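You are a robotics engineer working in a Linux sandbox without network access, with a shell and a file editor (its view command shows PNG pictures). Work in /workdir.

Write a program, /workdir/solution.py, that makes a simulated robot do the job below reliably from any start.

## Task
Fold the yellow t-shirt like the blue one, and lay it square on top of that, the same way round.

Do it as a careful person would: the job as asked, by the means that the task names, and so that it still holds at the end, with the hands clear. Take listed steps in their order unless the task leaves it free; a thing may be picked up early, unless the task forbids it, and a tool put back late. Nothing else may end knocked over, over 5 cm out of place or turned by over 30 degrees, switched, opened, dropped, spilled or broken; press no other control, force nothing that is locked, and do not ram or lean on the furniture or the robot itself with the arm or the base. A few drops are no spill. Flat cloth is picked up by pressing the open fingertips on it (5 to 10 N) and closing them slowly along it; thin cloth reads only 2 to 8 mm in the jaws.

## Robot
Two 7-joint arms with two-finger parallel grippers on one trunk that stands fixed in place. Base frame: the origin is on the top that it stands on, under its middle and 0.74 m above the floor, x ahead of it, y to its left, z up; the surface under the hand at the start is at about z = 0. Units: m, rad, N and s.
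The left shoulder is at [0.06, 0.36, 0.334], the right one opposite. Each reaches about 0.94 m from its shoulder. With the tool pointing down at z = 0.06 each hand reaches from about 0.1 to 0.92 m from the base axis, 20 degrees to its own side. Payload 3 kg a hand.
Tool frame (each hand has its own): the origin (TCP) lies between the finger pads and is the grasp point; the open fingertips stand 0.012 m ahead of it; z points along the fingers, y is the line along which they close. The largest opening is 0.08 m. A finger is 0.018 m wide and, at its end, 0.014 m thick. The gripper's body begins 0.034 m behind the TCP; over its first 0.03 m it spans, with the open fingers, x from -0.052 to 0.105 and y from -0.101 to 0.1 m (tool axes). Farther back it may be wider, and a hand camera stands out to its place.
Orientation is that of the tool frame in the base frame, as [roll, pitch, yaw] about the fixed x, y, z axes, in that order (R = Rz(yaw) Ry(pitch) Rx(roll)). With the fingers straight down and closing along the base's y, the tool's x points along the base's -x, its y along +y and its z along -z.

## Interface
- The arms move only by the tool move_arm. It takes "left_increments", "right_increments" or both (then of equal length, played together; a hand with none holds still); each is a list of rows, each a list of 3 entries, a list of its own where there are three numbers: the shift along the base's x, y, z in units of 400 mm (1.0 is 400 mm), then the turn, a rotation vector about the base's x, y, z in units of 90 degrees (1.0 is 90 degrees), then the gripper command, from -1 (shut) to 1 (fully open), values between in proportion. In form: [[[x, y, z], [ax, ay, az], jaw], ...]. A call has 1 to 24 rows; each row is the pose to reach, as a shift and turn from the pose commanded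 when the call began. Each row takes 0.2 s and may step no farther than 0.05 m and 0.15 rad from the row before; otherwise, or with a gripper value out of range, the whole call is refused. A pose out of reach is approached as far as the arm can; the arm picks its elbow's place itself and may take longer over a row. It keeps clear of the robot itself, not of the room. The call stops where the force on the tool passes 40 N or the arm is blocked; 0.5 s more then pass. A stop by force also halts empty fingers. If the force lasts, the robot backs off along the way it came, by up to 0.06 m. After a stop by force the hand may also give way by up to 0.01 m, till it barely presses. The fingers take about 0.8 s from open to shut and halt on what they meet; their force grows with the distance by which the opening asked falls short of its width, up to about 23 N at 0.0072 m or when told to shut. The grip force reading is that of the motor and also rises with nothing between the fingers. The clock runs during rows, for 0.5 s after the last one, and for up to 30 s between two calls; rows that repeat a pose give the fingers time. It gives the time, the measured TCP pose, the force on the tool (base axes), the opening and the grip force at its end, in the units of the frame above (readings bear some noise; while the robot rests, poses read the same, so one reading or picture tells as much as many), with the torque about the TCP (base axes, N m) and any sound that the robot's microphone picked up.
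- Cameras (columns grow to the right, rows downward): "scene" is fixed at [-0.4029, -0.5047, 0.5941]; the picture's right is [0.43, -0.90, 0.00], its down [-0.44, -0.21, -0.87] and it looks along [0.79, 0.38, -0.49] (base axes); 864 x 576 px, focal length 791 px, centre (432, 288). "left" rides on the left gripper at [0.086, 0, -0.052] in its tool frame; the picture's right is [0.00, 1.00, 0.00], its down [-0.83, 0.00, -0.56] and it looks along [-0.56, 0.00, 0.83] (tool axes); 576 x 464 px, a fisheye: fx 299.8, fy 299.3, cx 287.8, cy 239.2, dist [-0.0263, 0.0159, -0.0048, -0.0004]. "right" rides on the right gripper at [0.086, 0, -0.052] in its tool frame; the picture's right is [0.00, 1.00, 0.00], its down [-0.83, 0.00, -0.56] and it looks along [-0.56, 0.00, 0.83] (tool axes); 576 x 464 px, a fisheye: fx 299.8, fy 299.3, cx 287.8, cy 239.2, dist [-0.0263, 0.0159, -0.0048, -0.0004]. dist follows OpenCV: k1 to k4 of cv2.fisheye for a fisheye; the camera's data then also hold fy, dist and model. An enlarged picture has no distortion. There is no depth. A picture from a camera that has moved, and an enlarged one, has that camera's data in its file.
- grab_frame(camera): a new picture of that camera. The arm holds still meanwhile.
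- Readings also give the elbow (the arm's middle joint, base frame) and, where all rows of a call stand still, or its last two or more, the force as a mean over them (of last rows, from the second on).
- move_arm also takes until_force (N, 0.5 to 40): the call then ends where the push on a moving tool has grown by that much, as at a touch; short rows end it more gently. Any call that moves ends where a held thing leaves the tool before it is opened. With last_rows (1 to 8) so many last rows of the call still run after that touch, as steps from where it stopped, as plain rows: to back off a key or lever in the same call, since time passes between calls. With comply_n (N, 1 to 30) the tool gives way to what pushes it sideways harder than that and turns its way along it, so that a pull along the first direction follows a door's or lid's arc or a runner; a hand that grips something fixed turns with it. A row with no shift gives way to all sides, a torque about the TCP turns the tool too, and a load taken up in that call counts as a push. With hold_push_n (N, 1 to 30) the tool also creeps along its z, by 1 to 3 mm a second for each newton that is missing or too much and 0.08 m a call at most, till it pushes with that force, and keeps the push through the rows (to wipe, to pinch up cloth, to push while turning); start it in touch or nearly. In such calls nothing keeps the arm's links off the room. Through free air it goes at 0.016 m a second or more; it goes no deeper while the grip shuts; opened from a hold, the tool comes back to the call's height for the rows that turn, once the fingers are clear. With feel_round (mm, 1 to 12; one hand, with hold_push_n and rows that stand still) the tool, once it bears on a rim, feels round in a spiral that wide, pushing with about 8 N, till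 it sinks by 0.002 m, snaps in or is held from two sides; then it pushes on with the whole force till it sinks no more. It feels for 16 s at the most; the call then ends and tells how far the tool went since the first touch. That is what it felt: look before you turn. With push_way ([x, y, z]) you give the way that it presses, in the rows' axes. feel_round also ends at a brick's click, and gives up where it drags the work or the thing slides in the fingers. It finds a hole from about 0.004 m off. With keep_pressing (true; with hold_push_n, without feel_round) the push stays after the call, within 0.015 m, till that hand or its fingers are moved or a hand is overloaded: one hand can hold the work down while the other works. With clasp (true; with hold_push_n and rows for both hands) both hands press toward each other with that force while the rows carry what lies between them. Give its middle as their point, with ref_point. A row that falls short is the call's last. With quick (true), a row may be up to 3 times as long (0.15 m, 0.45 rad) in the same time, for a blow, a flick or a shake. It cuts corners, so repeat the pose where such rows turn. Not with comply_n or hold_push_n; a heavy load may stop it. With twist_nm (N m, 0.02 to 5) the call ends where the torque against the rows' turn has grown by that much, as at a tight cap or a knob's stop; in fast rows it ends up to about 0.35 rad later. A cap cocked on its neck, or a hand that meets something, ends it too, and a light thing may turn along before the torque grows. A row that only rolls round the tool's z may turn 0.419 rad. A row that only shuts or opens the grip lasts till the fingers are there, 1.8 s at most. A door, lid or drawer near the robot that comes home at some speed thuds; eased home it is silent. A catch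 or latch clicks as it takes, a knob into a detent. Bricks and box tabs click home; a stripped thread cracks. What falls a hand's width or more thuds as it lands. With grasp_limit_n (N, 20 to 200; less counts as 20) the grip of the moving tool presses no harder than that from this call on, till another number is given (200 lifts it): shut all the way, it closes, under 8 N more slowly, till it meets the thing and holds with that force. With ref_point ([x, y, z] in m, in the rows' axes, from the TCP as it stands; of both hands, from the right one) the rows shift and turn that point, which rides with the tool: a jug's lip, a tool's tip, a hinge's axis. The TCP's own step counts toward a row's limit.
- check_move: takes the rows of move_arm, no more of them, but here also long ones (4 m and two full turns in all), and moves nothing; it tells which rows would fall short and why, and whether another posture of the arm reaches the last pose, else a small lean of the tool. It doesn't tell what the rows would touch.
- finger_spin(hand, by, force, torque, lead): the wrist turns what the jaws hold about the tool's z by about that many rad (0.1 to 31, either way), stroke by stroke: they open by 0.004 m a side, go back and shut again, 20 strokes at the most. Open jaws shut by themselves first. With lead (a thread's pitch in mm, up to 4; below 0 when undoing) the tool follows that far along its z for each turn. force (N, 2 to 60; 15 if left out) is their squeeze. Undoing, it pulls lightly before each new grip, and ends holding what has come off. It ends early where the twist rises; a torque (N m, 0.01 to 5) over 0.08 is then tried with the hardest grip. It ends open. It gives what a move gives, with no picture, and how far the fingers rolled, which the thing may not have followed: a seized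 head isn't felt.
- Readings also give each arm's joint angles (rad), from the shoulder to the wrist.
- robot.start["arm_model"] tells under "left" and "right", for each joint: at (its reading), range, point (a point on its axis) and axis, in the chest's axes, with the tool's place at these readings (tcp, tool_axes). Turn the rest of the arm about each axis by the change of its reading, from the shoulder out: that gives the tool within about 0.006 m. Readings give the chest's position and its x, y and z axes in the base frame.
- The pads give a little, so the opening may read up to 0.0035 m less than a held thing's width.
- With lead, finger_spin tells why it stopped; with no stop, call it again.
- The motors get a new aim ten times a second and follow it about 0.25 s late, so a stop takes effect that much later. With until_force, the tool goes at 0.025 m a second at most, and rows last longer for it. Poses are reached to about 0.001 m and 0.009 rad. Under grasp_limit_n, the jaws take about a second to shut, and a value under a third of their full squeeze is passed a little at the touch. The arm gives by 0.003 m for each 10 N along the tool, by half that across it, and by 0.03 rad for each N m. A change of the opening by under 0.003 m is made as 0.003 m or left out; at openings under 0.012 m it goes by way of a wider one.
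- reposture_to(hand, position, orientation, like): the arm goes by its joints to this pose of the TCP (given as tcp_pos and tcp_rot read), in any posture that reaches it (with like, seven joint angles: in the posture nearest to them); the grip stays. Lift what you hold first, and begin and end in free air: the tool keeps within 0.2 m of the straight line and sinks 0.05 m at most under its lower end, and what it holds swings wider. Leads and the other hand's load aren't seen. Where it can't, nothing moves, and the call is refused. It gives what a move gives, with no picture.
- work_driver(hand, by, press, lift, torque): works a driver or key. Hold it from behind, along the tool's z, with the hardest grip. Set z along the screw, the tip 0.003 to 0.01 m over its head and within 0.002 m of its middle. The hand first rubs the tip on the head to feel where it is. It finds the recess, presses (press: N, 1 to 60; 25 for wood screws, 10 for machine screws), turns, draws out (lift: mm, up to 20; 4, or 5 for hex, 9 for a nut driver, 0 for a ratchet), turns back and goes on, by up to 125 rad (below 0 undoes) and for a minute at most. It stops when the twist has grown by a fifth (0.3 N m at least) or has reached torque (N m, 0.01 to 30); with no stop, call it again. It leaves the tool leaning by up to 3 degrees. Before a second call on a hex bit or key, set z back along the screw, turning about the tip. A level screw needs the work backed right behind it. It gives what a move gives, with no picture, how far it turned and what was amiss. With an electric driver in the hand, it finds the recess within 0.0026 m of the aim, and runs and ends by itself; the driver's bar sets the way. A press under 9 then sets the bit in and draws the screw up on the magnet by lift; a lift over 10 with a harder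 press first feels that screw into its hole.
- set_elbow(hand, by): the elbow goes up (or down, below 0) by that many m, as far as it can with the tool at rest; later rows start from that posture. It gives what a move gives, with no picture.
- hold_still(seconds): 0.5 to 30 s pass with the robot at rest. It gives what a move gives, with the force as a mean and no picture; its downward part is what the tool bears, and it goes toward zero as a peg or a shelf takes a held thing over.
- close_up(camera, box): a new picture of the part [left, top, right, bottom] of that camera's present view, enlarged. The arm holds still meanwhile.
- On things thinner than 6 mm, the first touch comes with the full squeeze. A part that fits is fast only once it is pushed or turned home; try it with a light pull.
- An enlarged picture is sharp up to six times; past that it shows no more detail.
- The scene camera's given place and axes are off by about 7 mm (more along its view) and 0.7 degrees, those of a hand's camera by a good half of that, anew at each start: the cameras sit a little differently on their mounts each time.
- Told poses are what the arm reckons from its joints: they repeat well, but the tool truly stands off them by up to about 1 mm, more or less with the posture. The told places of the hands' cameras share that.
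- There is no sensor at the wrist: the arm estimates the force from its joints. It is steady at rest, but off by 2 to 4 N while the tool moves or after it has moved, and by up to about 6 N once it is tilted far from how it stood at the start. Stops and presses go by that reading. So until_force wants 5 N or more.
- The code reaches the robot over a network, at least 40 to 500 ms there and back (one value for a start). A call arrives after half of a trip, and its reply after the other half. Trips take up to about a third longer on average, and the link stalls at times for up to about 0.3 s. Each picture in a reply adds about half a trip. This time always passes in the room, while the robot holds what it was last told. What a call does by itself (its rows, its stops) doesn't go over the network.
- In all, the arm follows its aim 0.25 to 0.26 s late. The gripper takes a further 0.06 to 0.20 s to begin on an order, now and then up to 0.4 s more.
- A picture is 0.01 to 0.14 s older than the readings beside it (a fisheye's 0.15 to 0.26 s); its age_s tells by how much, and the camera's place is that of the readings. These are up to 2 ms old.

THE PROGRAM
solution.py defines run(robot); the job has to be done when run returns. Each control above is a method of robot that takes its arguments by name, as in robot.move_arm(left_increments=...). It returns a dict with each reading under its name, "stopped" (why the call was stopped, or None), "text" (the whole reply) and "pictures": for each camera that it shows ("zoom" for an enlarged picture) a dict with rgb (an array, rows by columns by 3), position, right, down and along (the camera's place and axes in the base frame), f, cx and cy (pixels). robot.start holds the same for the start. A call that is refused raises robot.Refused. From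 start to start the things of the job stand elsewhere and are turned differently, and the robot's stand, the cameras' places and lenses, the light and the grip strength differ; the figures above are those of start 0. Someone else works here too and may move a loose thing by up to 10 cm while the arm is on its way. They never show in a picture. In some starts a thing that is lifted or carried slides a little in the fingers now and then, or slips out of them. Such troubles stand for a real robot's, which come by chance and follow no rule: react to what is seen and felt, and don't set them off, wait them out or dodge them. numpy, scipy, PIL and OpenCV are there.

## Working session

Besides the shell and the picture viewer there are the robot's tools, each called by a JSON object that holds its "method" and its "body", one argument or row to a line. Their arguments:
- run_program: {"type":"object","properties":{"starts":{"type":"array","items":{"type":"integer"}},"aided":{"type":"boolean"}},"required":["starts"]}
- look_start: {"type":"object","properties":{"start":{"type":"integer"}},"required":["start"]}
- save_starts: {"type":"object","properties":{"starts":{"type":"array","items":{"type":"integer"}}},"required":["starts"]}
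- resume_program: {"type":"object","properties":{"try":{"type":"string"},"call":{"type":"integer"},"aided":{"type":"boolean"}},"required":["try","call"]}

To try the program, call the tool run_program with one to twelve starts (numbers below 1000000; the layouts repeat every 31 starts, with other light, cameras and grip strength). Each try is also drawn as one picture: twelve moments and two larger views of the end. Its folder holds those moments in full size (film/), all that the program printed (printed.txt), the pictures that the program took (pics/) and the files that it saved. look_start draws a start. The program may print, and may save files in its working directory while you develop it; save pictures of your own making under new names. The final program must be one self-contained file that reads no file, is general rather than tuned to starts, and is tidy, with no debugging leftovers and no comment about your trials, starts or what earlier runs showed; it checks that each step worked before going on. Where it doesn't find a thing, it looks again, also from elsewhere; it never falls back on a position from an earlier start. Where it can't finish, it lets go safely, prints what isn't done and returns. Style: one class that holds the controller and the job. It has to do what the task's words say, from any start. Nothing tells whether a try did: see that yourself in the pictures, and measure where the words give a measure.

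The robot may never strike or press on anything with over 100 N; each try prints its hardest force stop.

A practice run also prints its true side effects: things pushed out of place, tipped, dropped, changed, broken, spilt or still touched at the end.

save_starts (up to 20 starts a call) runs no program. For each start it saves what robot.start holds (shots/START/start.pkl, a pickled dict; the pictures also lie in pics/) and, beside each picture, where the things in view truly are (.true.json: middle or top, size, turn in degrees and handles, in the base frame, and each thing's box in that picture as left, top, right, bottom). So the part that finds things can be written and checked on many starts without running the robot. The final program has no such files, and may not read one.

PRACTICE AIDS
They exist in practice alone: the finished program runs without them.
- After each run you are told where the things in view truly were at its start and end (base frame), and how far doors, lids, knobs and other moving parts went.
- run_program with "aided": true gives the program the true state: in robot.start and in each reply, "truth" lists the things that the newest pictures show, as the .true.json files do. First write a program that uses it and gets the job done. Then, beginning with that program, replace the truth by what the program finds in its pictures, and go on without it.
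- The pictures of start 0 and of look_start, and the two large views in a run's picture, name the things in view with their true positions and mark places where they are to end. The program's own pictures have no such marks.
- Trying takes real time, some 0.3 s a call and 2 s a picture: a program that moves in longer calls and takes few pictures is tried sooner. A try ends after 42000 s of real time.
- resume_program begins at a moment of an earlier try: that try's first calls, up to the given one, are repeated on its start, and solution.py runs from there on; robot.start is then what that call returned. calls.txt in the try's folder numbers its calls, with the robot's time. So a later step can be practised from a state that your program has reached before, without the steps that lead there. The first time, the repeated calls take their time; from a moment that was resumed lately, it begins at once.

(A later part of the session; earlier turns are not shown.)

```bash
cd /workdir; cat src/30_cloth.py
```

```text
    # ------------------------------------------------------------ hands at work

    def at(self, hand, place, height, yaw=None, tilt=0.0, opening=None):
        """A pose for a hand; yaw and opening stay as they are unless given."""
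        now = self.pose[hand]
        return np.array([*place[:2], height, now[3] if yaw is None else yaw, tilt, 0.0,
                         now[6] if opening is None else opening])

    def go(self, route, stiffness, step=0.045):
        """Plan and follow a route whose poses have the same stiffness for both hands."""
        self.follow(self.clear([(route, stiffness)]), step)

    def clear(self, options, detour=False, easy=1.2):
        """The planned form of the first easy one of some routes, or else of the easiest."""
        least, best = np.inf, None
        for route, stiffness in options:
            cost, eased = self.plan(route, {h: stiffness for h in route}, detour)
            if cost < least:
                least, best = cost, eased
            if least < easy * len(route) ** 2:
                break
        if best is None:
            raise NoWay("no clear way for the arms")
        return best

    def reach(self, hand, place, least=0.33):
        """How awkward a place on the table is for a hand: 0 where it is neither too near nor too far."""
        radius = np.linalg.norm(np.asarray(place) - self.shoulder(hand), axis=-1)
        crowding = 0.24 - np.linalg.norm(np.asarray(place) - self.shoulder(OTHER[hand]), axis=-1)
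        return np.maximum(0, np.maximum.reduce([least - radius, radius - 0.77, crowding]))

    def between(self, hand, first, last):
        """A pose halfway between two, turned much like the lower one, that keeps away from the hand's shoulder."""
        pose = (first + last) / 2
        pose[3] += 0.35 * (last[3] - first[3]) * np.sign(first[2] - last[2])
        arm = pose[:2] - self.shoulder(hand)
        pose[:2] += unit(arm) * max(0, 0.4 - np.linalg.norm(arm))
        return pose

    def park(self, over=None):
        """Raise both hands to look down, each at its half of the table or one of them at a place; gives that hand."""
        low, high = self.walls[2:] + [0.16, -0.16]
        places, near = {h: (0.38, 0.34 * SIDE[h]) for h in HANDS}, None
        if over is not None:
            near = HANDS[int(over[1] < np.clip(0, low + 0.42, high - 0.42))]
            places[near] = (np.clip(over[0] + 0.03, 0.36, 0.42), np.clip(over[1], low, high))
            places[OTHER[near]] = (0.38, -SIDE[near] * max(0.34, 0.42 - SIDE[near] * over[1]))
        route = {}
        for h, pose in self.pose.items():
            risen = np.r_[pose[:2], max(pose[2], min(pose[2] + 0.05, 0.14)), pose[3:]]
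            end = self.at(h, places[h], 0.52, yaw=0.0, tilt=0.35, opening=0.08)
            if np.abs(end - pose).max() > 0.025:
                route[h] = [risen, self.between(h, risen, end), end]
        stiffness = [HOLDING, LOOSE, AIMING]
        options = [(route, stiffness)]
        if len(route) == 2:
            options += [({h: poses[:1] * 2 + poses[1:] if h == late else poses + poses[-1:] for h, poses in route.items()},
                         [HOLDING, LOOSE, LOOSE, AIMING]) for late in HANDS]
        if route:
            self.follow(self.clear(options))
        for h in HANDS:
            if abs(self.state[h + "_joint angles"][2]) > 0.5:
                self.straighten(h, self.pose[h])
        return near

    def straighten(self, hand, pose):
        """Go to a pose by the joints, with the elbow upright."""
        turn = heading(pose[:2] - self.shoulder(hand)) * -SIDE[hand]
        orientation = Rotation.from_matrix(tool_axes(pose[3:6])).as_euler("xyz")
        try:
            self.read(self.robot.reposture_to(hand=hand, position=pose[:3].tolist(), orientation=orientation.tolist(),
                                              like=[turn, -0.4, 0, 2.0, 0, 2.0, turn]))
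        except self.robot.Refused:
            pass

    def approach(self, options, sliding=False, easy=1.2):
        """The route for the best of some options, each the hands' grips and ways onward (x, y, z, turn, roll)."""
        routes = []
        for grips, ways in options:
            route = {}
            for h, grip in grips.items():
                yaw = heading(grip.out) + np.pi / 2
                route[h] = [np.array([*grip.place, height, yaw, 0.0, grip.roll, grip.gap])
                            for height in (max(grip.level, PILE_TOP) + 0.05, grip.level + TIP + 0.004)]
                route[h] += [np.array([*row[:3], yaw + row[3], 0.0, sum(row[4:]), grip.gap * sliding]) for row in ways.get(h, ())]
            routes.append((route, [LOOSE, HOLDING, PINCHING] + [PINCHING if sliding else HOLDING] * (len(route[h]) - 2)))
        try:
            return self.clear(routes, True, easy)
        except NoWay:
            if any(self.holds(h) for h in HANDS):
                raise
            self.park()
            return self.clear(routes, True, easy)

    def press(self, route, push=7.0):
        """Go down an approach, and lower the open fingertips till they bear on the cloth or skim the bare table."""
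        self.follow({h: poses[:2] for h, poses in route.items()})
        idle = {h: self.state[h + "_ft_force"][2] for h in route}
        shares = np.linspace(0, 1, 7)[1:, None]
        goals = {h: poses[2] + [0, 0, 0.002, 0, 0, 0, 0] for h, poses in route.items()}
        lowest = {h: 0.0015 + np.abs(tool_axes(goal[3:6])[2]) @ [0.009, goal[6] / 2 + 0.01, TIP] for h, goal in goals.items()}
        touched = self.send({h: self.pose[h] + shares * (goals[h] - self.pose[h]) for h in route}, until_force=8)["stopped"]
        if max(self.pose[h][2] - goals[h][2] for h in route) > 0.016:
            raise Trouble("something stands under a hand")
        drops = {h: 0.001 if touched else 0.0048 for h in route}
        for _ in range(7):
            rows = {h: self.pose[h] - np.outer([0.6, 1.0], min(drop, self.pose[h][2] - lowest[h]) * np.eye(7)[2])
                    for h, drop in drops.items()}
            stopped = self.send(rows)["stopped"]
            pushes = {h: self.state[h + "_ft_force"][2] - idle[h] for h in route}
            self.trace("press", z=np.array([self.pose[h][2] for h in route]) * 1000, push=np.array(list(pushes.values())))
            drops = {h: np.clip((push - now) * 0.0004, -0.003, 0.003) for h, now in pushes.items()
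                     if now > 1.7 * push or now < 0.6 * push and self.pose[h][2] > lowest[h] + 0.0002}
            if stopped or not drops:
                return

    def either_hand(self, grip, way):
        """The options for one hand's work, the hand that reaches better first."""
        places = np.vstack([grip.place, way[:, :2]])
        hands = sorted(HANDS, key=lambda h: self.reach(h, places).max() + self.reach(h, grip.place, 0.42) - 0.02 * SIDE[h] * places[:, 1].mean())
        return [({h: grip}, {h: way}) for h in hands]

    def take(self, *options, easy=1.2):
        """Pinch the cloth as in the best of the options; gives the poses of the ways onward."""
        route = self.approach(options, easy=easy)
        grips = next(grips for grips, _ in options if grips.keys() == route.keys()
                     and all(np.allclose(grips[h].place, route[h][1, :2]) for h in grips))
        self.press(route)
        rows, steps = {}, int(max(grip.gap for grip in grips.values()) / 0.009)
        for h, grip in grips.items():
            rows[h] = np.tile(self.pose[h], (steps + 2, 1))
            rows[h][:, 6] = np.r_[np.linspace(grip.gap, 0.0125, steps + 1)[1:], 0, 0]
            shares = np.minimum(1 - rows[h][:, 6] / grip.gap, 0.85)
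            rows[h][:, :2] -= np.outer(shares * (grip.gap / 2 if grip.anchored else 0.003), grip.out)
        if self.send(rows)["stopped"]:
            self.release(grips, 0.0)
        self.trace("pinched")
        if not all(self.holds(h, grip.least) for h, grip in grips.items()):
            self.put({h: self.pose[h] + np.outer([0, 1], [*(0.03 * grip.out), 0.03, 0, 0, 0, 0]) for h, grip in grips.items()})
            raise Trouble("a pinch caught too little")
        return {h: poses[3:] for h, poses in route.items()}

    def slide(self, box, goal, level, push):
        """Set a hand's open fingertips on the folded shirt, and slide and turn it from where it lies to a goal."""
        turn, options = wrap(goal.heading - box.heading), []
        for h, shift in product(HANDS, (0.0, 0.025, 0.05, -0.03)):
            offset = shift * unit((box.middle + goal.middle) / 2 - self.shoulder(h))
            way = np.array([(*(box.middle + share * (goal.middle - box.middle) + axes_of((share - 0.5) * turn) @ offset),
                             level + TIP + 0.002, share * turn) for share in np.linspace(0, 1, 4)])
            arm = min(way[:, :2] - self.shoulder(h), key=np.linalg.norm)
            grip = Grip(way[0, :2], along(heading(arm) + (np.pi - turn) / 2), 0.08, level)
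            options.append((self.reach(h, way[:, :2]).max() + 0.3 * abs(shift), {h: grip}, {h: way[1:]}))
        route = self.approach([option[1:] for option in sorted(options, key=lambda option: option[0])[:5]], sliding=True)
        self.press(route, push)
        for h, poses in route.items():
            poses[:, 2] = self.pose[h][2]
            self.follow({h: poses[3:]}, 0.022)
        self.trace("state")
        self.shirt_at = goal.middle

    def holds(self, hand, least=0.0008):
        return self.opening[hand] == 0 and least < self.state[hand + "_width"] < 0.025

    def release(self, hands, opening=0.04):
        self.send({h: np.r_[self.pose[h][:6], opening][None] for h in hands})

    @staticmethod
    def and_off(way, sweep=0.04):
        """A way with one more row, that far on and 3 cm up, for the hand to leave by."""
        way = np.vstack([way, way[-1]])
        way[-1, :3] += [*(sweep * unit(way[-2, :2] - way[-4, :2])), 0.03]
        return way

    def put(self, route, step=0.025):
        """Follow a route, and open the jaws on its last leg, so that the pinched edge falls forward."""
        self.follow({h: poses[:-1] for h, poses in route.items()}, step)
        shares = np.tile([0, 0, 0.1, 0.45, 0.8, 1.0], (7, 1)).T
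        shares[:, 2] **= 3
        rows = {h: self.pose[h] + shares * np.clip(poses[-1] - poses[-2], -0.15, 0.15) for h, poses in route.items()}
        self.send({h: np.column_stack([poses[:, :6], np.full(len(poses), 0.025)]) for h, poses in rows.items()})

    def let_go(self):
        """Bring whatever hangs from the hands down to the table, and open them."""
        high = sorted((h for h in HANDS if self.holds(h) and self.pose[h][2] > 0.1), key=lambda h: abs(self.pose[h][1]))
        for h in HANDS:
            if self.opening[h] < 0.02 and h not in high[:1]:
                self.release([h])
        for h in high[:1]:
            spot = self.free_spot()
            try:
                self.go({h: [self.at(h, spot, max(self.pose[h][2], 0.3)), self.at(h, spot - [0.04, 0], 0.08)]}, [LOOSE] * 2)
            except Trouble:
                pass
            self.shirt_at = self.pose[h][:2]
            self.release([h])

    def free_spot(self):
        """A free place on the table that both hands reach well."""
        spots = np.column_stack([np.full(41, 0.38), np.linspace(-0.2, 0.2, 41)])
        return spots[np.argmax(np.minimum(self.room_at(spots), 0.15) - 0.2 * np.abs(spots[:, 1]))]

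    def stretch(self, limit):
        """Draw the hands apart, to a limit or till the cloth is taut; gives their distance without the stretch."""
        hand = min(HANDS, key=lambda h: abs(self.pose[h][1]))
        apart = self.pose[hand][:3] - self.pose[OTHER[hand]][:3]
        way = np.r_[limit * unit(apart) - apart, 0, 0, 0, 0]
        self.send({hand: self.pose[hand] + np.outer(np.linspace(0, 1, 7)[1:], way)}, until_force=5)
        self.trace("state", span=np.linalg.norm(self.pose["left"][:3] - self.pose["right"][:3]))
        if not all(self.holds(h) for h in HANDS):
            raise Mess("the shirt slipped from the fingers")
        return 0.93 * np.linalg.norm(self.pose["left"][:3] - self.pose["right"][:3])

    @staticmethod
    def placed(middles, angles, point):
        """A point, given as ahead and to the left, of each of many things that lie at those places and headings."""
        ahead = along(angles).T
        return middles + point[0] * ahead + point[1] * left_of(ahead)

    def find_spot(self, span, trail, cloth, wanted):
        """Where to lay cloth held by two hands: their middle and the heading in which it trails away from them.

        cloth lists its points as distance outward and to the left, and how far each may lie past the table's edge;
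        both hands should reach one of the points wanted."""
        x, y, angle = (g.ravel() for g in np.meshgrid(np.arange(0.15, 0.4, 0.01), np.arange(-0.6, 0.6, 0.01),
                                                      np.arange(-0.3, 0.31, 0.05)))
        middles = np.column_stack([x, y])
        cost = 0.04 * angle ** 2 + 0.01 * np.abs(y) - 0.1 * np.minimum(x, 0.3)
        cost += 0.4 * np.min([sum(self.reach(h, self.placed(middles, angle, point)) for h in HANDS) for point in wanted], 0)
        far, right, left = self.table
        for *point, overhang in cloth:
            points = self.placed(middles, angle, point)
            cost += np.maximum(0, 0.035 - self.room_at(points))
            cost += np.maximum(0, points[:, 0] - min(far + overhang, self.walls[1] - 0.05))
        for h in HANDS:
            end, start = (self.placed(middles, angle, (outward, SIDE[h] * span / 2)) for outward in (0.02, trail))
            near, wide = (np.linalg.norm(points - self.shoulder(h), axis=1) for points in (end, start))
            cost += 0.3 * self.reach(h, end) + np.maximum(0, 0.25 - near) + 0.5 * np.maximum(0, wide - 0.74)
            cost += np.maximum(0, start[:, 0] - self.walls[1] + 0.06)
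            cost += 2 * np.maximum(0, np.maximum(end[:, 1] - left, right - end[:, 1]) + 0.09)
        best = np.argmin(cost)
        self.trace("spot", x=x[best], y=y[best], angle=angle[best], cost=cost[best])
        return Spot(middles[best], angle[best])

    def laying(self, spot, span, depth, turn):
        """The hands' way, as rows of x, y, z, turn, that hangs cloth free and trails it onto the table at a spot."""
        way = {}
        for h in HANDS:
            end = spot.middle + axes_of(spot.heading) @ [0, SIDE[h] * span / 2]
            first = min(depth + 0.04, (self.walls[1] - 0.06 - end[0]) / np.cos(spot.heading))
            stations = [(first - 0.02, depth + 0.07), (first, depth + 0.015), (0.85 * first, 0.8 * depth), (0.05, 0.04),
                        (0.02, 0.022)]
            way[h] = [(*(end + outward * along(spot.heading)), height, turn) for outward, height in stations]
        return way

    def lay(self, spot, span, depth):
        """Lay down what the two hands hold, and let go."""
        turn = wrap(spot.heading + np.pi / 2 - heading(self.pose["left"][:2] - self.pose["right"][:2]))
        way = self.laying(spot, span, depth, turn)
        route = {h: [self.at(h, row, row[2], self.pose[h][3] + row[3]) for row in way[h]] for h in HANDS}
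        route = self.clear([(route, [stiffness] * 5) for stiffness in (HOLDING, LOOSE)])
        self.follow({h: poses[:1] for h, poses in route.items()}, 0.04)
        self.trace("hanging")
        self.follow({h: poses[1:] for h, poses in route.items()}, 0.03)
        self.release(route)
```

```bash
cd /workdir; cat src/40_job.py
```

```text
    # ---------------------------------------------------------------- looking

    def survey(self):
        """Find the pile and the shirt, from other places too if need be, and map the table."""
        for over in (None, (0.4, 0.1), (0.3, 0.55), (0.3, -0.55)):
            self.park(over)
            pictures = {h: self.photo(h) for h in HANDS}
            shirt = self.yellow(np.where(MAP[..., 1:] > 0, *(self.top_view(pictures[h], 0.01) for h in HANDS)))
            piles = [(abs(pile.middle[1] - self.pose[h][1]), pile) for h in HANDS if (pile := self.find_pile(pictures[h]))]
            if piles:
                self.pile = min(piles, key=lambda found: found[0])[1]
            if shirt.any() and (piles or self.pile and self.beyond(self.pile, MAP[shirt]).min() < 0):
                self.shirt_at = MAP[shirt].mean(0)
                self.map_table(pictures)
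                self.trace("survey", table=self.table, walls=self.walls, pile=np.hstack(self.pile), shirt=self.shirt_at)
                return
        raise Trouble("the yellow shirt or the blue one is not to be seen")

    def close_look(self, place):
        """A sharp picture from above a place."""
        hand = self.park(place)
        self.trace("look", hand=hand)
        return self.robot.close_up(camera=hand, box=[108, 20, 468, 380])["pictures"]["zoom"]

    def look(self, height=0.004):
        """A sharp picture of the shirt, and its patch on the map."""
        for _ in range(3):
            picture, expected = self.close_look(self.shirt_at), self.shirt_at
            view = self.top_view(picture, height)
            mask = self.yellow(view)
            self.trace("view", view=view)
            if not mask.any():
                self.survey()
                continue
            self.shirt_at = MAP[mask].mean(0)
            if np.linalg.norm(self.shirt_at - expected) < 0.1:
                return picture, mask
        raise Trouble("the shirt is not to be seen whole")

    def within(self, mask, point, inset):
        """The point of a patch nearest to one given that lies inset from its rim and clear of the table's edge."""
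        points = MAP[(ndimage.distance_transform_edt(mask) * CELL >= inset) & (MAP[..., 0] < self.table[0] - 0.025)]
        if not len(points):
            raise Trouble("no part of the shirt lies where it can be pinched")
        return points[np.argmin(np.linalg.norm(points - point, axis=1))]

    def corner_near(self, mask, point, way):
        """The shirt's corner that points that way near a point."""
        near = mask & (np.linalg.norm(MAP - point, axis=2) < 0.045) & (MAP[..., 0] < self.table[0])
        return self.tip_of(near, way)[0] if near.any() else point

    # ------------------------------------------------------------ spreading out

    def hang_length(self, hand):
        """How far the shirt hangs below a hand, as the other hand's camera sees it."""
        picture, top = self.photo(OTHER[hand]), self.pose[hand][:3]
        across = np.r_[left_of(unit(top[:2] - picture["position"][:2])), 0]
        drop, aside = np.meshgrid(np.arange(0, top[2] + 0.03, CELL), np.arange(-0.2, 0.2, CELL), indexing="ij")
        mask = self.yellow(self.sample(picture, top + aside[..., None] * across - drop[..., None] * [0, 0, 1]))
        if not mask.any():
            raise Trouble("the shirt does not hang from the hand")
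        return min(drop[mask].max(), 0.5)

    def take_lowest(self, hand):
        """Let the shirt hang from a hand, trail its lowest end onto the table and pinch that with the other hand."""
        other, side, spot = OTHER[hand], SIDE[hand], self.free_spot()
        held, idle = self.pose[hand], self.pose[other]
        watch = self.at(other, spot + [0.02, -side * 0.3], 0.34, side * np.pi / 2, tilt=-0.3, opening=0.08)
        aside = self.at(other, (max(idle[0], 0.36), -side * max(-side * idle[1], -side * watch[1])), max(idle[2], 0.32))
        yaw = np.clip(held[3] * -side, 0.0, 2.0) * -side
        self.go({hand: [self.at(hand, 0.7 * held[:2] + 0.3 * spot, max(0.3, held[2])), self.at(hand, spot, 0.55, yaw)],
                 other: [aside, watch]}, [LOOSE, HOLDING])
        length = self.hang_length(hand)
        self.trace("state", length=length)
        self.go({hand: [self.at(hand, spot, min(length + 0.02, 0.54)),
                        self.at(hand, spot + [0.03, side * 0.25], max(length - 0.21, 0.1))],
                 other: [self.at(other, spot + [0.02, -side * 0.26], 0.32, tilt=0.0),
                         self.at(other, spot + [0.02, -side * 0.07], 0.24, tilt=0.25)]}, [LOOSE, HOLDING], 0.035)
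        view = self.top_view(self.photo(other), 0.004)
        mask = self.yellow(view) & (np.linalg.norm(MAP - spot, axis=2) < 0.2)
        if not mask.any():
            raise Trouble("the shirt's end did not reach the table")
        tip, out = self.tip_of(mask, [0, -side])
        self.trace("tip", view=view, points=[tip])
        self.take(({other: Grip(tip - 0.018 * out, left_of(out), 0.04, anchored=False)}, {}))
        return length

    def hand_over_hand(self, hand, from_corner):
        """Work on to a cuff and the opposite hem corner, and lay the shirt down from those."""
        for turn in range(6):
            if self.take_lowest(hand) > 0.42 and (turn or from_corner):
                middle = 1.5 * self.free_spot()[1]
                self.go({h: [self.at(h, self.pose[h], 0.15 + self.pose[h][2] / 2),
                             self.at(h, (0.42, middle + SIDE[h] * 0.2), 0.37)] for h in HANDS}, [LOOSE, HOLDING])
                span = self.stretch(0.53)
                if span > 0.435:
                    cloth = [(0, left, 0) for left in np.linspace(-span, span, 5) / 2]
                    cloth += [(outward, side * left, -0.03) for outward, left in ((0.23, 0.1), (0.17, 0.18)) for side in (1, -1)]
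                    spot = self.find_spot(span, 0.29, cloth, [(0.26, 0)])
                    self.lay(spot, span - 0.01, 0.26)
                    self.shirt_at = spot.middle + 0.1 * along(spot.heading)
                    return
            self.release([hand], 0.07)
            hand = OTHER[hand]
        raise Trouble("the shirt does not come to hang by its corners")

    def pick_up(self, mask, angles):
        """Pinch the handiest of the shirt's ends that point in those directions; gives the hand."""
        inside = self.beyond(self.pile, MAP)
        if (mask & (inside > 0.04)).sum() < 400:
            place = self.within(mask, self.pile.middle, 0.005)
            grips = [Grip(place, along(self.pile.heading + turn), 0.05, PILE_TOP + 0.006, False) for turn in (0, 1.57)]
        else:
            tips = (self.tip_of(mask & (inside > 0.04), along(angle)) for angle in angles)
            grips = [Grip(self.within(mask, tip - 0.018 * out, 0.005), left_of(out), 0.05, 0.002, False) for tip, out in tips]

        def cost(option):
            hand, grip = option
            return (self.reach(hand, grip.place, 0.42) + max(0, 0.06 - self.room_at(grip.place)[0])
                    + max(0, grip.place[0] - self.table[0] + 0.04) + 0.01 * self.chance.random())

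        hand, = self.take(*(({hand: grip}, {}) for hand, grip in sorted(product(HANDS, grips), key=cost)[:6]))
        return hand

    def shake_out(self):
        """Pick the shirt up by any end and get it by two opposite corners."""
        self.survey()
        _, mask = self.look(0.012)
        self.hand_over_hand(self.pick_up(mask, np.arange(0, 6.2, 0.5)), from_corner=False)

    def side_spot(self, neck):
        """The spot for the shirt laid down from one side, with its neck to the left (1) or right (-1)."""
        cloth = [(outward, neck * left, -0.03) for outward in (0, 0.235) for left in (-0.197, -0.09, 0.02, 0.12, 0.22)]
        return self.find_spot(0.37, 0.33, cloth + [(0.325, neck * 0.118, 0.025)], [(0.02, 0.19), (0.02, -0.19)])

    def turn_over(self, shoulder, hem):
        """Lift the shirt by a shoulder and the hem on that side, and trail it down with that side nearest."""
        neck = np.sign(shoulder.place[1] - hem.place[1])
        grips = dict(zip(HANDS, (shoulder, hem)[::int(neck)]))
        spot = self.side_spot(neck)
        apart = grips["left"].place - grips["right"].place
        turn = wrap(spot.heading + np.pi / 2 - heading(apart))
        way = self.laying(spot, min(np.linalg.norm(apart), 0.34), 0.34, turn)
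        for h in HANDS:
            way[h].insert(0, (*(0.6 * grips[h].place + 0.4 * np.array(way[h][0][:2])), 0.2, 0.4 * turn))
        self.follow({h: poses[:2] for h, poses in self.take((grips, way)).items()})
        self.lay(spot, self.stretch(0.395), 0.34)
        self.shirt_at = spot.middle + 0.13 * along(spot.heading)

    def shoulder_grip(self, lie, mask):
        return Grip(self.within(mask, lie.collar + [0.05, 0.101] @ lie.frame, 0.012), lie.frame[1], 0.04, anchored=False)

    def open_out(self):
        """From the slanting lie, lift the far shoulder and its hem corner; from any other, try a corner not yet held."""
        for _ in range(5):
            self.survey()
            _, mask = self.look()
            lie = self.fit_slanting(mask)
            self.trace("slanting", shape=lie.shape, error=lie.error, lines=[lie.corners])
            if lie.error < 0.01:
                tip, out = self.tip_of(mask, unit(lie.corners[0] - lie.corners[-1]))
                self.turn_over(self.shoulder_grip(lie, mask), Grip(tip - 0.018 * out, left_of(out), 0.045, anchored=False))
                return
            self.hand_over_hand(self.pick_up(mask, (-0.7, 0.7)), from_corner=lie.error < 0.016)
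        raise Mess("the shirt does not lie spread between its corners")

    def lay_flat(self):
        """Turn the shirt over till it lies flat on its face with the near side folded in; gives how it lies."""
        for _ in range(6):
            picture, mask = self.look()
            lie = self.fit_flat(mask)
            front = self.neckline(picture, lie.collar, lie.frame, 0.004, (0.3, 1.45))[0]
            near_top, near_hem, far_pit, far_hem, near_length, far_length, _, _ = lie.shape
            self.trace("lie", shape=lie.shape, error=lie.error, front=front, lines=[lie.corners])
            if lie.error > 0.016 or near_top + far_pit < 0.17:
                break
            clean = lie.error < 0.006 and min(near_length, far_length) > 0.385
            if clean and front < 0.5 and 0.072 < near_top < 0.102 and 0.212 < near_hem + far_hem < 0.26:
                return lie, mask
            shoulder, out = self.shoulder_grip(lie, mask), unit(lie.corners[1] - lie.corners[0])
            corner = self.corner_near(mask, lie.corners[1], out + lie.frame[0])
            hem = self.within(mask, corner - 0.064 * out - 0.014 * lie.frame[0], 0.011)
            self.trace("grips", points=[shoulder.place, hem])
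            self.turn_over(shoulder, Grip(hem, out, 0.04, anchored=False))
        raise Mess("the shirt does not come to lie flat")

    # ------------------------------------------------------------------ folding

    def fold_side(self):
        """With the shirt flat on its face, fold the far hem corner and sleeve in to the blue shirt's width."""
        lie, mask = self.lay_flat()
        down = unit(lie.corners[0] - lie.corners[-1])
        out = left_of(down) * np.sign(lie.frame[1] @ left_of(down))
        top = lie.collar + [0.03, np.clip(WIDTHS[0] - lie.shape[0], 0.086, 0.1)] @ lie.frame
        crease = unit(lie.corners[0] + WIDTHS[1] * out - top)
        out = unit(out - (out @ crease) * crease)
        corner = self.corner_near(mask, lie.corners[1], out + down)
        pair = [Grip(self.within(mask, lie.corners[4], 0.016), out, 0.032),
                Grip(self.within(mask, corner - 0.009 * out - 0.014 * down, 0.006), out, 0.032)]
        grips, way = dict(zip(HANDS, sorted(pair, key=lambda grip: -grip.place[1]))), {}
        for h, grip in grips.items():
            held = grip.place - grip.gap / 2 * out
            radius = (held - top) @ out
            height, tug = (0.028, 0.018) if grip is pair[0] else (0.022, 0.006)
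            way[h] = self.and_off([(*(held - (radius * (1 - c) + tug * (c < 0)) * out), height + s * max(radius, 0.02), 0)
                                   for c, s in ((0.55, 0.55), (0.0, 0.9), (-0.65, 0.55), (-1.0, 0.0))])
        self.trace("fold", points=[g.place for g in pair], lines=[[top, top + 0.4 * crease]])
        self.put(self.take((grips, way)))
        self.collar = heading(-down)

    def tuck_in(self):
        """Fold in what still sticks out at the strip's sides; gives the strip and its patch."""
        for _ in range(4):
            _, mask = self.look(0.006)
            strip = self.fit_box(mask, self.collar)
            rim, across = self.outline(mask), along(strip.heading + np.pi / 2)
            aside = (rim - strip.middle) @ across
            tip, over = rim[np.argmax(np.abs(aside))], np.abs(aside).max() - strip.width / 2
            self.trace("strip", box=np.hstack(strip), over=over, lines=[self.rim_of(strip)])
            if not (0.402 < strip.length < 0.45 and 0.155 < strip.width < 0.197):
                break
            if over < 0.015:
                return strip, mask
            out = across * np.sign((tip - strip.middle) @ across)
            grip = Grip(self.within(mask, tip - 0.007 * out, 0.006), out, 0.026)
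            held = grip.place - 0.013 * out
            travel = (held - strip.middle) @ out - strip.width / 2 + np.clip(1.7 * over, 0.04, 0.09)
            way = self.and_off([(*(held - share * travel * out), 0.033 + rise * travel, 0)
                                for share, rise in ((0.15, 0.2), (0.45, 0.35), (0.8, 0.2), (1.0, 0.0))])
            self.put(self.take(*self.either_hand(grip, way)))
        raise Mess("the shirt's sides are not folded in neatly")

    def end_grips(self, mask, out, bite, least):
        """Two pinches, the left one first, through all layers of the end that lies along out; and how deep they reach."""
        ends = self.end_of(MAP[mask], out)
        inner = (ends @ out).min() - bite
        gaps = np.minimum(ends @ out - inner + 0.008, 0.08)
        return [Grip(end + (inner + gap / 2 - end @ out) * out, out, gap, 0.14 * bite, True, 0.11, least)
                for end, gap in zip(ends, gaps)], inner

    def fold_in_half(self):
        """Carry the strip's nearer end over to its other one, having drawn it in till both hands reach that far."""
        strip, mask = self.tuck_in()
        self.face_up = strip.middle[1] * np.sin(strip.heading) < -0.04
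        out = along(strip.heading + np.pi * (not self.face_up))
        pair, inner = self.end_grips(mask, out, 0.025, 0.0015)
        rest = self.end_of(MAP[mask], -out)
        landing = rest.mean(0) + (0.028 + (-HEM_SHORT[1] if self.face_up else HEM_SHORT[0])) * out
        radius, aside = (inner - landing @ out) / 2, (landing - (pair[0].place + pair[1].place) / 2) @ left_of(out)
        pulls = np.maximum(abs(landing[1]) - np.array([0.225, 0.25, 0.275, 0.2]), 0.0) / abs(out[1])
        crease = landing + (radius + 0.01) * out + np.outer([-0.09, 0, 0.09], left_of(out))
        options = []
        for order, pull in product((1, -1), sorted(pulls, key=lambda pull: -min(self.room_at(crease + pull * out).min(), 0.015))):
            stations = [(0.3 * pull - 0.015, 0.075, 0), (pull + min(pull, 0.028) - 0.045, 0.13, 0)]
            stations += [(pull - (1 - c) * radius, 0.03 + s * radius, (1 - c) / 2)
                         for c, s in ((-0.1, 0.86), (-0.55, 0.58), (-0.9, 0.2), (-1.0, 0.0))]
            grips = dict(zip(HANDS[::order], pair))
            options.append((grips, {h: self.and_off([(*(grip.place + (ahead - grip.gap / 2) * out + share * aside * left_of(out)),
                                                      height, 0) for ahead, height, share in stations])
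                                    for h, grip in grips.items()}))
        self.trace("half", up=self.face_up, landing=landing, radius=radius, points=[*(g.place for g in pair), *rest])
        route = self.take(*options[:5], easy=3.0)
        rest += np.mean([route[h][-2, :2] for h in HANDS], 0) - landing
        shift = np.zeros(2)
        for first in (0, 1, 1):
            for poses in route.values():
                poses[1, :2] -= (shift @ out) * out
            self.follow({h: poses[first:3] for h, poses in route.items()}, 0.03)
            if not all(self.holds(h) for h in HANDS):
                raise Mess("the shirt slipped from the fingers")
            shift = self.end_shift(rest, -out)
            if shift @ out > -0.018:
                break
        route = {h: poses[3:] + np.outer([0.6, 1, 1, 1], np.r_[shift, np.zeros(5)]) for h, poses in route.items()}
        self.put(self.clear([(route, [HOLDING] * 4)]))
        self.shirt_at, self.collar = rest.mean(0) + shift + 0.1 * out, heading(-out)

    def end_shift(self, expected, way):
        """How far the strip's end on the table lies from where it is expected, as the hands' cameras see it."""
        shifts = []
        for h in HANDS:
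            view = self.top_view(self.photo(h), 0.005)
            window = Box(expected.mean(0), heading(way), 0.26, 0.3)
            points = MAP[self.yellow(view) & (self.beyond(window, MAP) < 0)]
            if len(points) > 1500:
                ends = self.end_of(points, way)
                self.trace("hem", view=view, shift=np.mean(ends - expected, 0), spans=np.linalg.norm([ends[0] - ends[1], expected[0] - expected[1]], axis=1), points=[*expected, *ends])
                if abs(np.diff(ends - expected, axis=0)[0] @ left_of(way)) < 0.02:
                    shifts.append(np.mean(ends - expected, 0))
        if not shifts:
            return np.zeros(2)
        ahead, aside = np.clip(np.mean(shifts, 0) @ axes_of(heading(way)), -0.06, 0.06)
        return axes_of(heading(way)) @ [ahead, aside - np.clip(aside, -0.008, 0.008)]

    # ----------------------------------------------------------------- stacking

    def inspect(self, level):
        """The folded shirt and its patch, having seen that it is neat and shows its collar."""
        picture, mask = self.look(level + 0.012)
        box = self.fit_box(mask, self.collar)
        self.collar = box.heading
        frame = -axes_of(box.heading).T
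        front, offset = self.neckline(picture, box.middle - (box.length / 2 + 0.008) * frame[0], frame, level + 0.018)
        over, fill = self.beyond(box, self.outline(mask)).max(), mask.sum() * CELL ** 2 / (box.length * box.width)
        self.trace("packet", box=np.hstack(box), front=front, offset=offset, over=over, fill=fill, lines=[self.rim_of(box), self.rim_of(self.pile)])
        if not (0.17 < box.length < 0.26 and 0.15 < box.width < 0.23 and over < 0.04):
            raise Mess("the shirt is not folded neatly")
        return box, mask

    def carriers(self):
        """The hands for the left and the right corner of the folded shirt's open end, and its heading over the pile."""
        order = np.sign(np.cos(self.pile.heading)) * (1 if self.face_up else -1)
        return HANDS[::int(order)], self.pile.heading + np.pi * (not self.face_up)

    END = 1

    def find_stage(self, box):
        """The best place for the folded shirt to be taken by both hands; its own if that is nearly as good."""
        dx, dy, turn = (g.ravel() for g in np.meshgrid(0.015 * np.arange(-12, 13), 0.02 * np.arange(-14, 15),
                                                       0.2 * np.arange(-11, 12)))
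        shifts, (hands, last) = np.column_stack([dx, dy]), self.carriers()
        middles, angles = box.middle + shifts, box.heading + turn
        cost = 0.03 * np.hypot(dx, dy) + 0.005 * np.abs(turn) + 0.015 * ((dx != 0) | (dy != 0) | (turn != 0))
        cost += 0.006 * wrap(last - angles) ** 2
        far, right, left = self.table
        for share, point in product((0.5, 1.0), self.rim_of(box._replace(middle=np.zeros(2), heading=0.0))):
            points = self.placed(box.middle + share * shifts, box.heading + share * turn, point)
            cost += np.maximum(0, 0.025 * share - self.room_at(points))
            cost += share * np.maximum(0, np.maximum.reduce([points[:, 0] - far + 0.02, 0.1 - points[:, 0],
                                                             points[:, 1] - left, right - points[:, 1]]))
        places = {h: self.placed(middles, angles, (self.END * (box.length / 2 - 0.02), side * 0.07)) for h, side in zip(hands, (1, -1))}
        for h, place in places.items():
            arm = place - self.shoulder(h)
            cost += self.reach(h, place, 0.4) + np.maximum(0, place[:, 0] - self.walls[1] + 0.14)
            cost += 0.03 * np.maximum(0, 1 + ((place - places[OTHER[h]]) * arm).sum(1) / 0.15 / np.hypot(*arm.T)) ** 2 / 4
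        best = np.argmin(cost)
        self.trace("stages", best=np.array([cost[best], *middles[best], wrap(angles[best]), turn[best]]))
        return box._replace(middle=middles[best], heading=angles[best])

    def carrying(self, start, goal, angles, half, hang):
        """A hand's way that lifts the folded shirt by its open end and trails it onto the pile, fold first.

        That end goes from start to goal and turns from one of the angles to the other; the hand is half to its left."""
        stations = [(*(goal - back * hang * along(self.pile.heading)), PILE_TOP + 0.028 + up * hang, 1.0) for back, up in
                    ((1.08, 1.2), (1.08, 0.95), (0.84, 0.76), (0.46, 0.5), (0.16, 0.17), (0.0, 0.02))]
        x, y, z, _ = stations[0]
        way = np.array([(*start, 0.1, 0), (*start, z, 0), (max(0.36, (start[0] + x) / 2), (start[1] + y) / 2, z + 0.01, 0.6),
                        *stations])
        way[:, 3] *= wrap(angles[1] - angles[0])
        way[:, :2] += half * along(angles[0] + np.pi / 2 + way[:, 3]).T
        return self.and_off(way)

    def stack(self):
        """Lift the folded shirt by its open end, with both hands, and lay it on the pile with its collar up."""
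        self.survey()
        self.pile = self.find_pile(self.close_look(self.pile.middle)) or self.pile
        box, mask = self.inspect(0.0)
        for _ in range(2):
            stage = self.find_stage(box)
            if np.allclose(np.hstack(stage), np.hstack(box)):
                break
            self.slide(box, stage, 0.006, 7.0)
            self.collar = stage.heading
            box, mask = self.inspect(0.0)
        out, (hands, last) = along(box.heading), self.carriers()
        pair, inner = self.end_grips(mask, out, 0.02 + HEM_SHORT[int(self.face_up)], 0.004)
        fold, tips = np.percentile(MAP[mask] @ out, [0.5, 99.9])
        start = box.middle + (inner - box.middle @ out) * out
        goal = self.pile.middle + (0.01 + inner - (fold + tips) / 2) * along(self.pile.heading)
        grips, arm = dict(zip(hands, pair)), goal - self.shoulder(HANDS[int(goal[1] > 0)])
        back = -unit(arm) if np.linalg.norm(arm) > 0.8 else np.array([1.0, 0.0])
        ways = [{h: self.carrying(start, goal + short * back, (box.heading, last), (grip.place - start) @ left_of(out), inner - fold)
                 for h, grip in grips.items()} for short in (0.0, 0.02, 0.04, 0.06, 0.08)]
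        self.trace("carry", length=tips - fold, hang=inner - fold, turn=wrap(last - box.heading), gaps=np.array([g.gap for g in pair]), points=[g.place for g in pair])
        route = self.take(*((grips, way) for way in ways), easy=3.6)
        self.trace("folding", off=np.mean([route[h][-2, :2] - ways[0][h][-2, :2] for h in HANDS], 0), pile=np.hstack(self.pile), end=np.array([route[h][-2, 3:6] for h in HANDS]).ravel())
        self.follow({h: poses[:4] for h, poses in route.items()}, 0.03)
        self.trace("film")
        if not all(self.holds(h) for h in HANDS):
            raise Mess("the folded shirt slipped from the fingers")
        self.follow({h: poses[4:7] for h, poses in route.items()}, 0.02)
        self.trace("film")
        self.put({h: poses[7:] for h, poses in route.items()}, 0.02)
        self.shirt_at, self.collar, self.face_up = self.pile.middle, self.pile.heading, True

    def square_up(self):
        """Slide and turn the shirt on the pile till their edges agree."""
        for _ in range(5):
            box, _ = self.inspect(PILE_TOP)
            shift, turn = self.pile.middle - box.middle, wrap(self.pile.heading - box.heading)
            self.trace("square", shift=shift, turn=turn)
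            if np.linalg.norm(shift) > 0.09:
                raise Mess("the shirt is not on the pile")
            if np.linalg.norm(shift) < 0.014 and abs(turn) < 0.08:
                return
            self.slide(box, box._replace(middle=box.middle + shift + np.clip(0.6 * shift, -0.008, 0.008),
                                         heading=box.heading + turn + np.clip(turn, -0.2, 0.2)), PILE_TOP + 0.006, 4.5)
            self.collar = box.heading + 0.8 * turn
        raise Trouble("the shirt does not lie square on the pile")

    # ------------------------------------------------------------------ the job

    def work(self, rounds=4):
        """Go through the steps; one that fails is tried again, and a shirt out of shape is begun anew."""
        steps = (self.shake_out, self.open_out, self.fold_side, self.fold_in_half, self.stack, self.square_up)
        done = failures = 0
        while done < len(steps):
            try:
                steps[done]()
                done, failures = done + 1, 0
            except (Trouble, self.robot.Refused) as trouble:
                self.trace("state", "TROUBLE", steps[done].__name__, trouble)
                self.let_go()
                failures += 1
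                if isinstance(trouble, Mess) or failures > 2:
                    rounds -= 1
                    if not rounds:
                        print(f"Not done: the yellow shirt is not folded and laid on the blue one ({trouble}).")
                        return
                    done = failures = 0
        print("Done: the yellow shirt lies folded on the blue one.")
```

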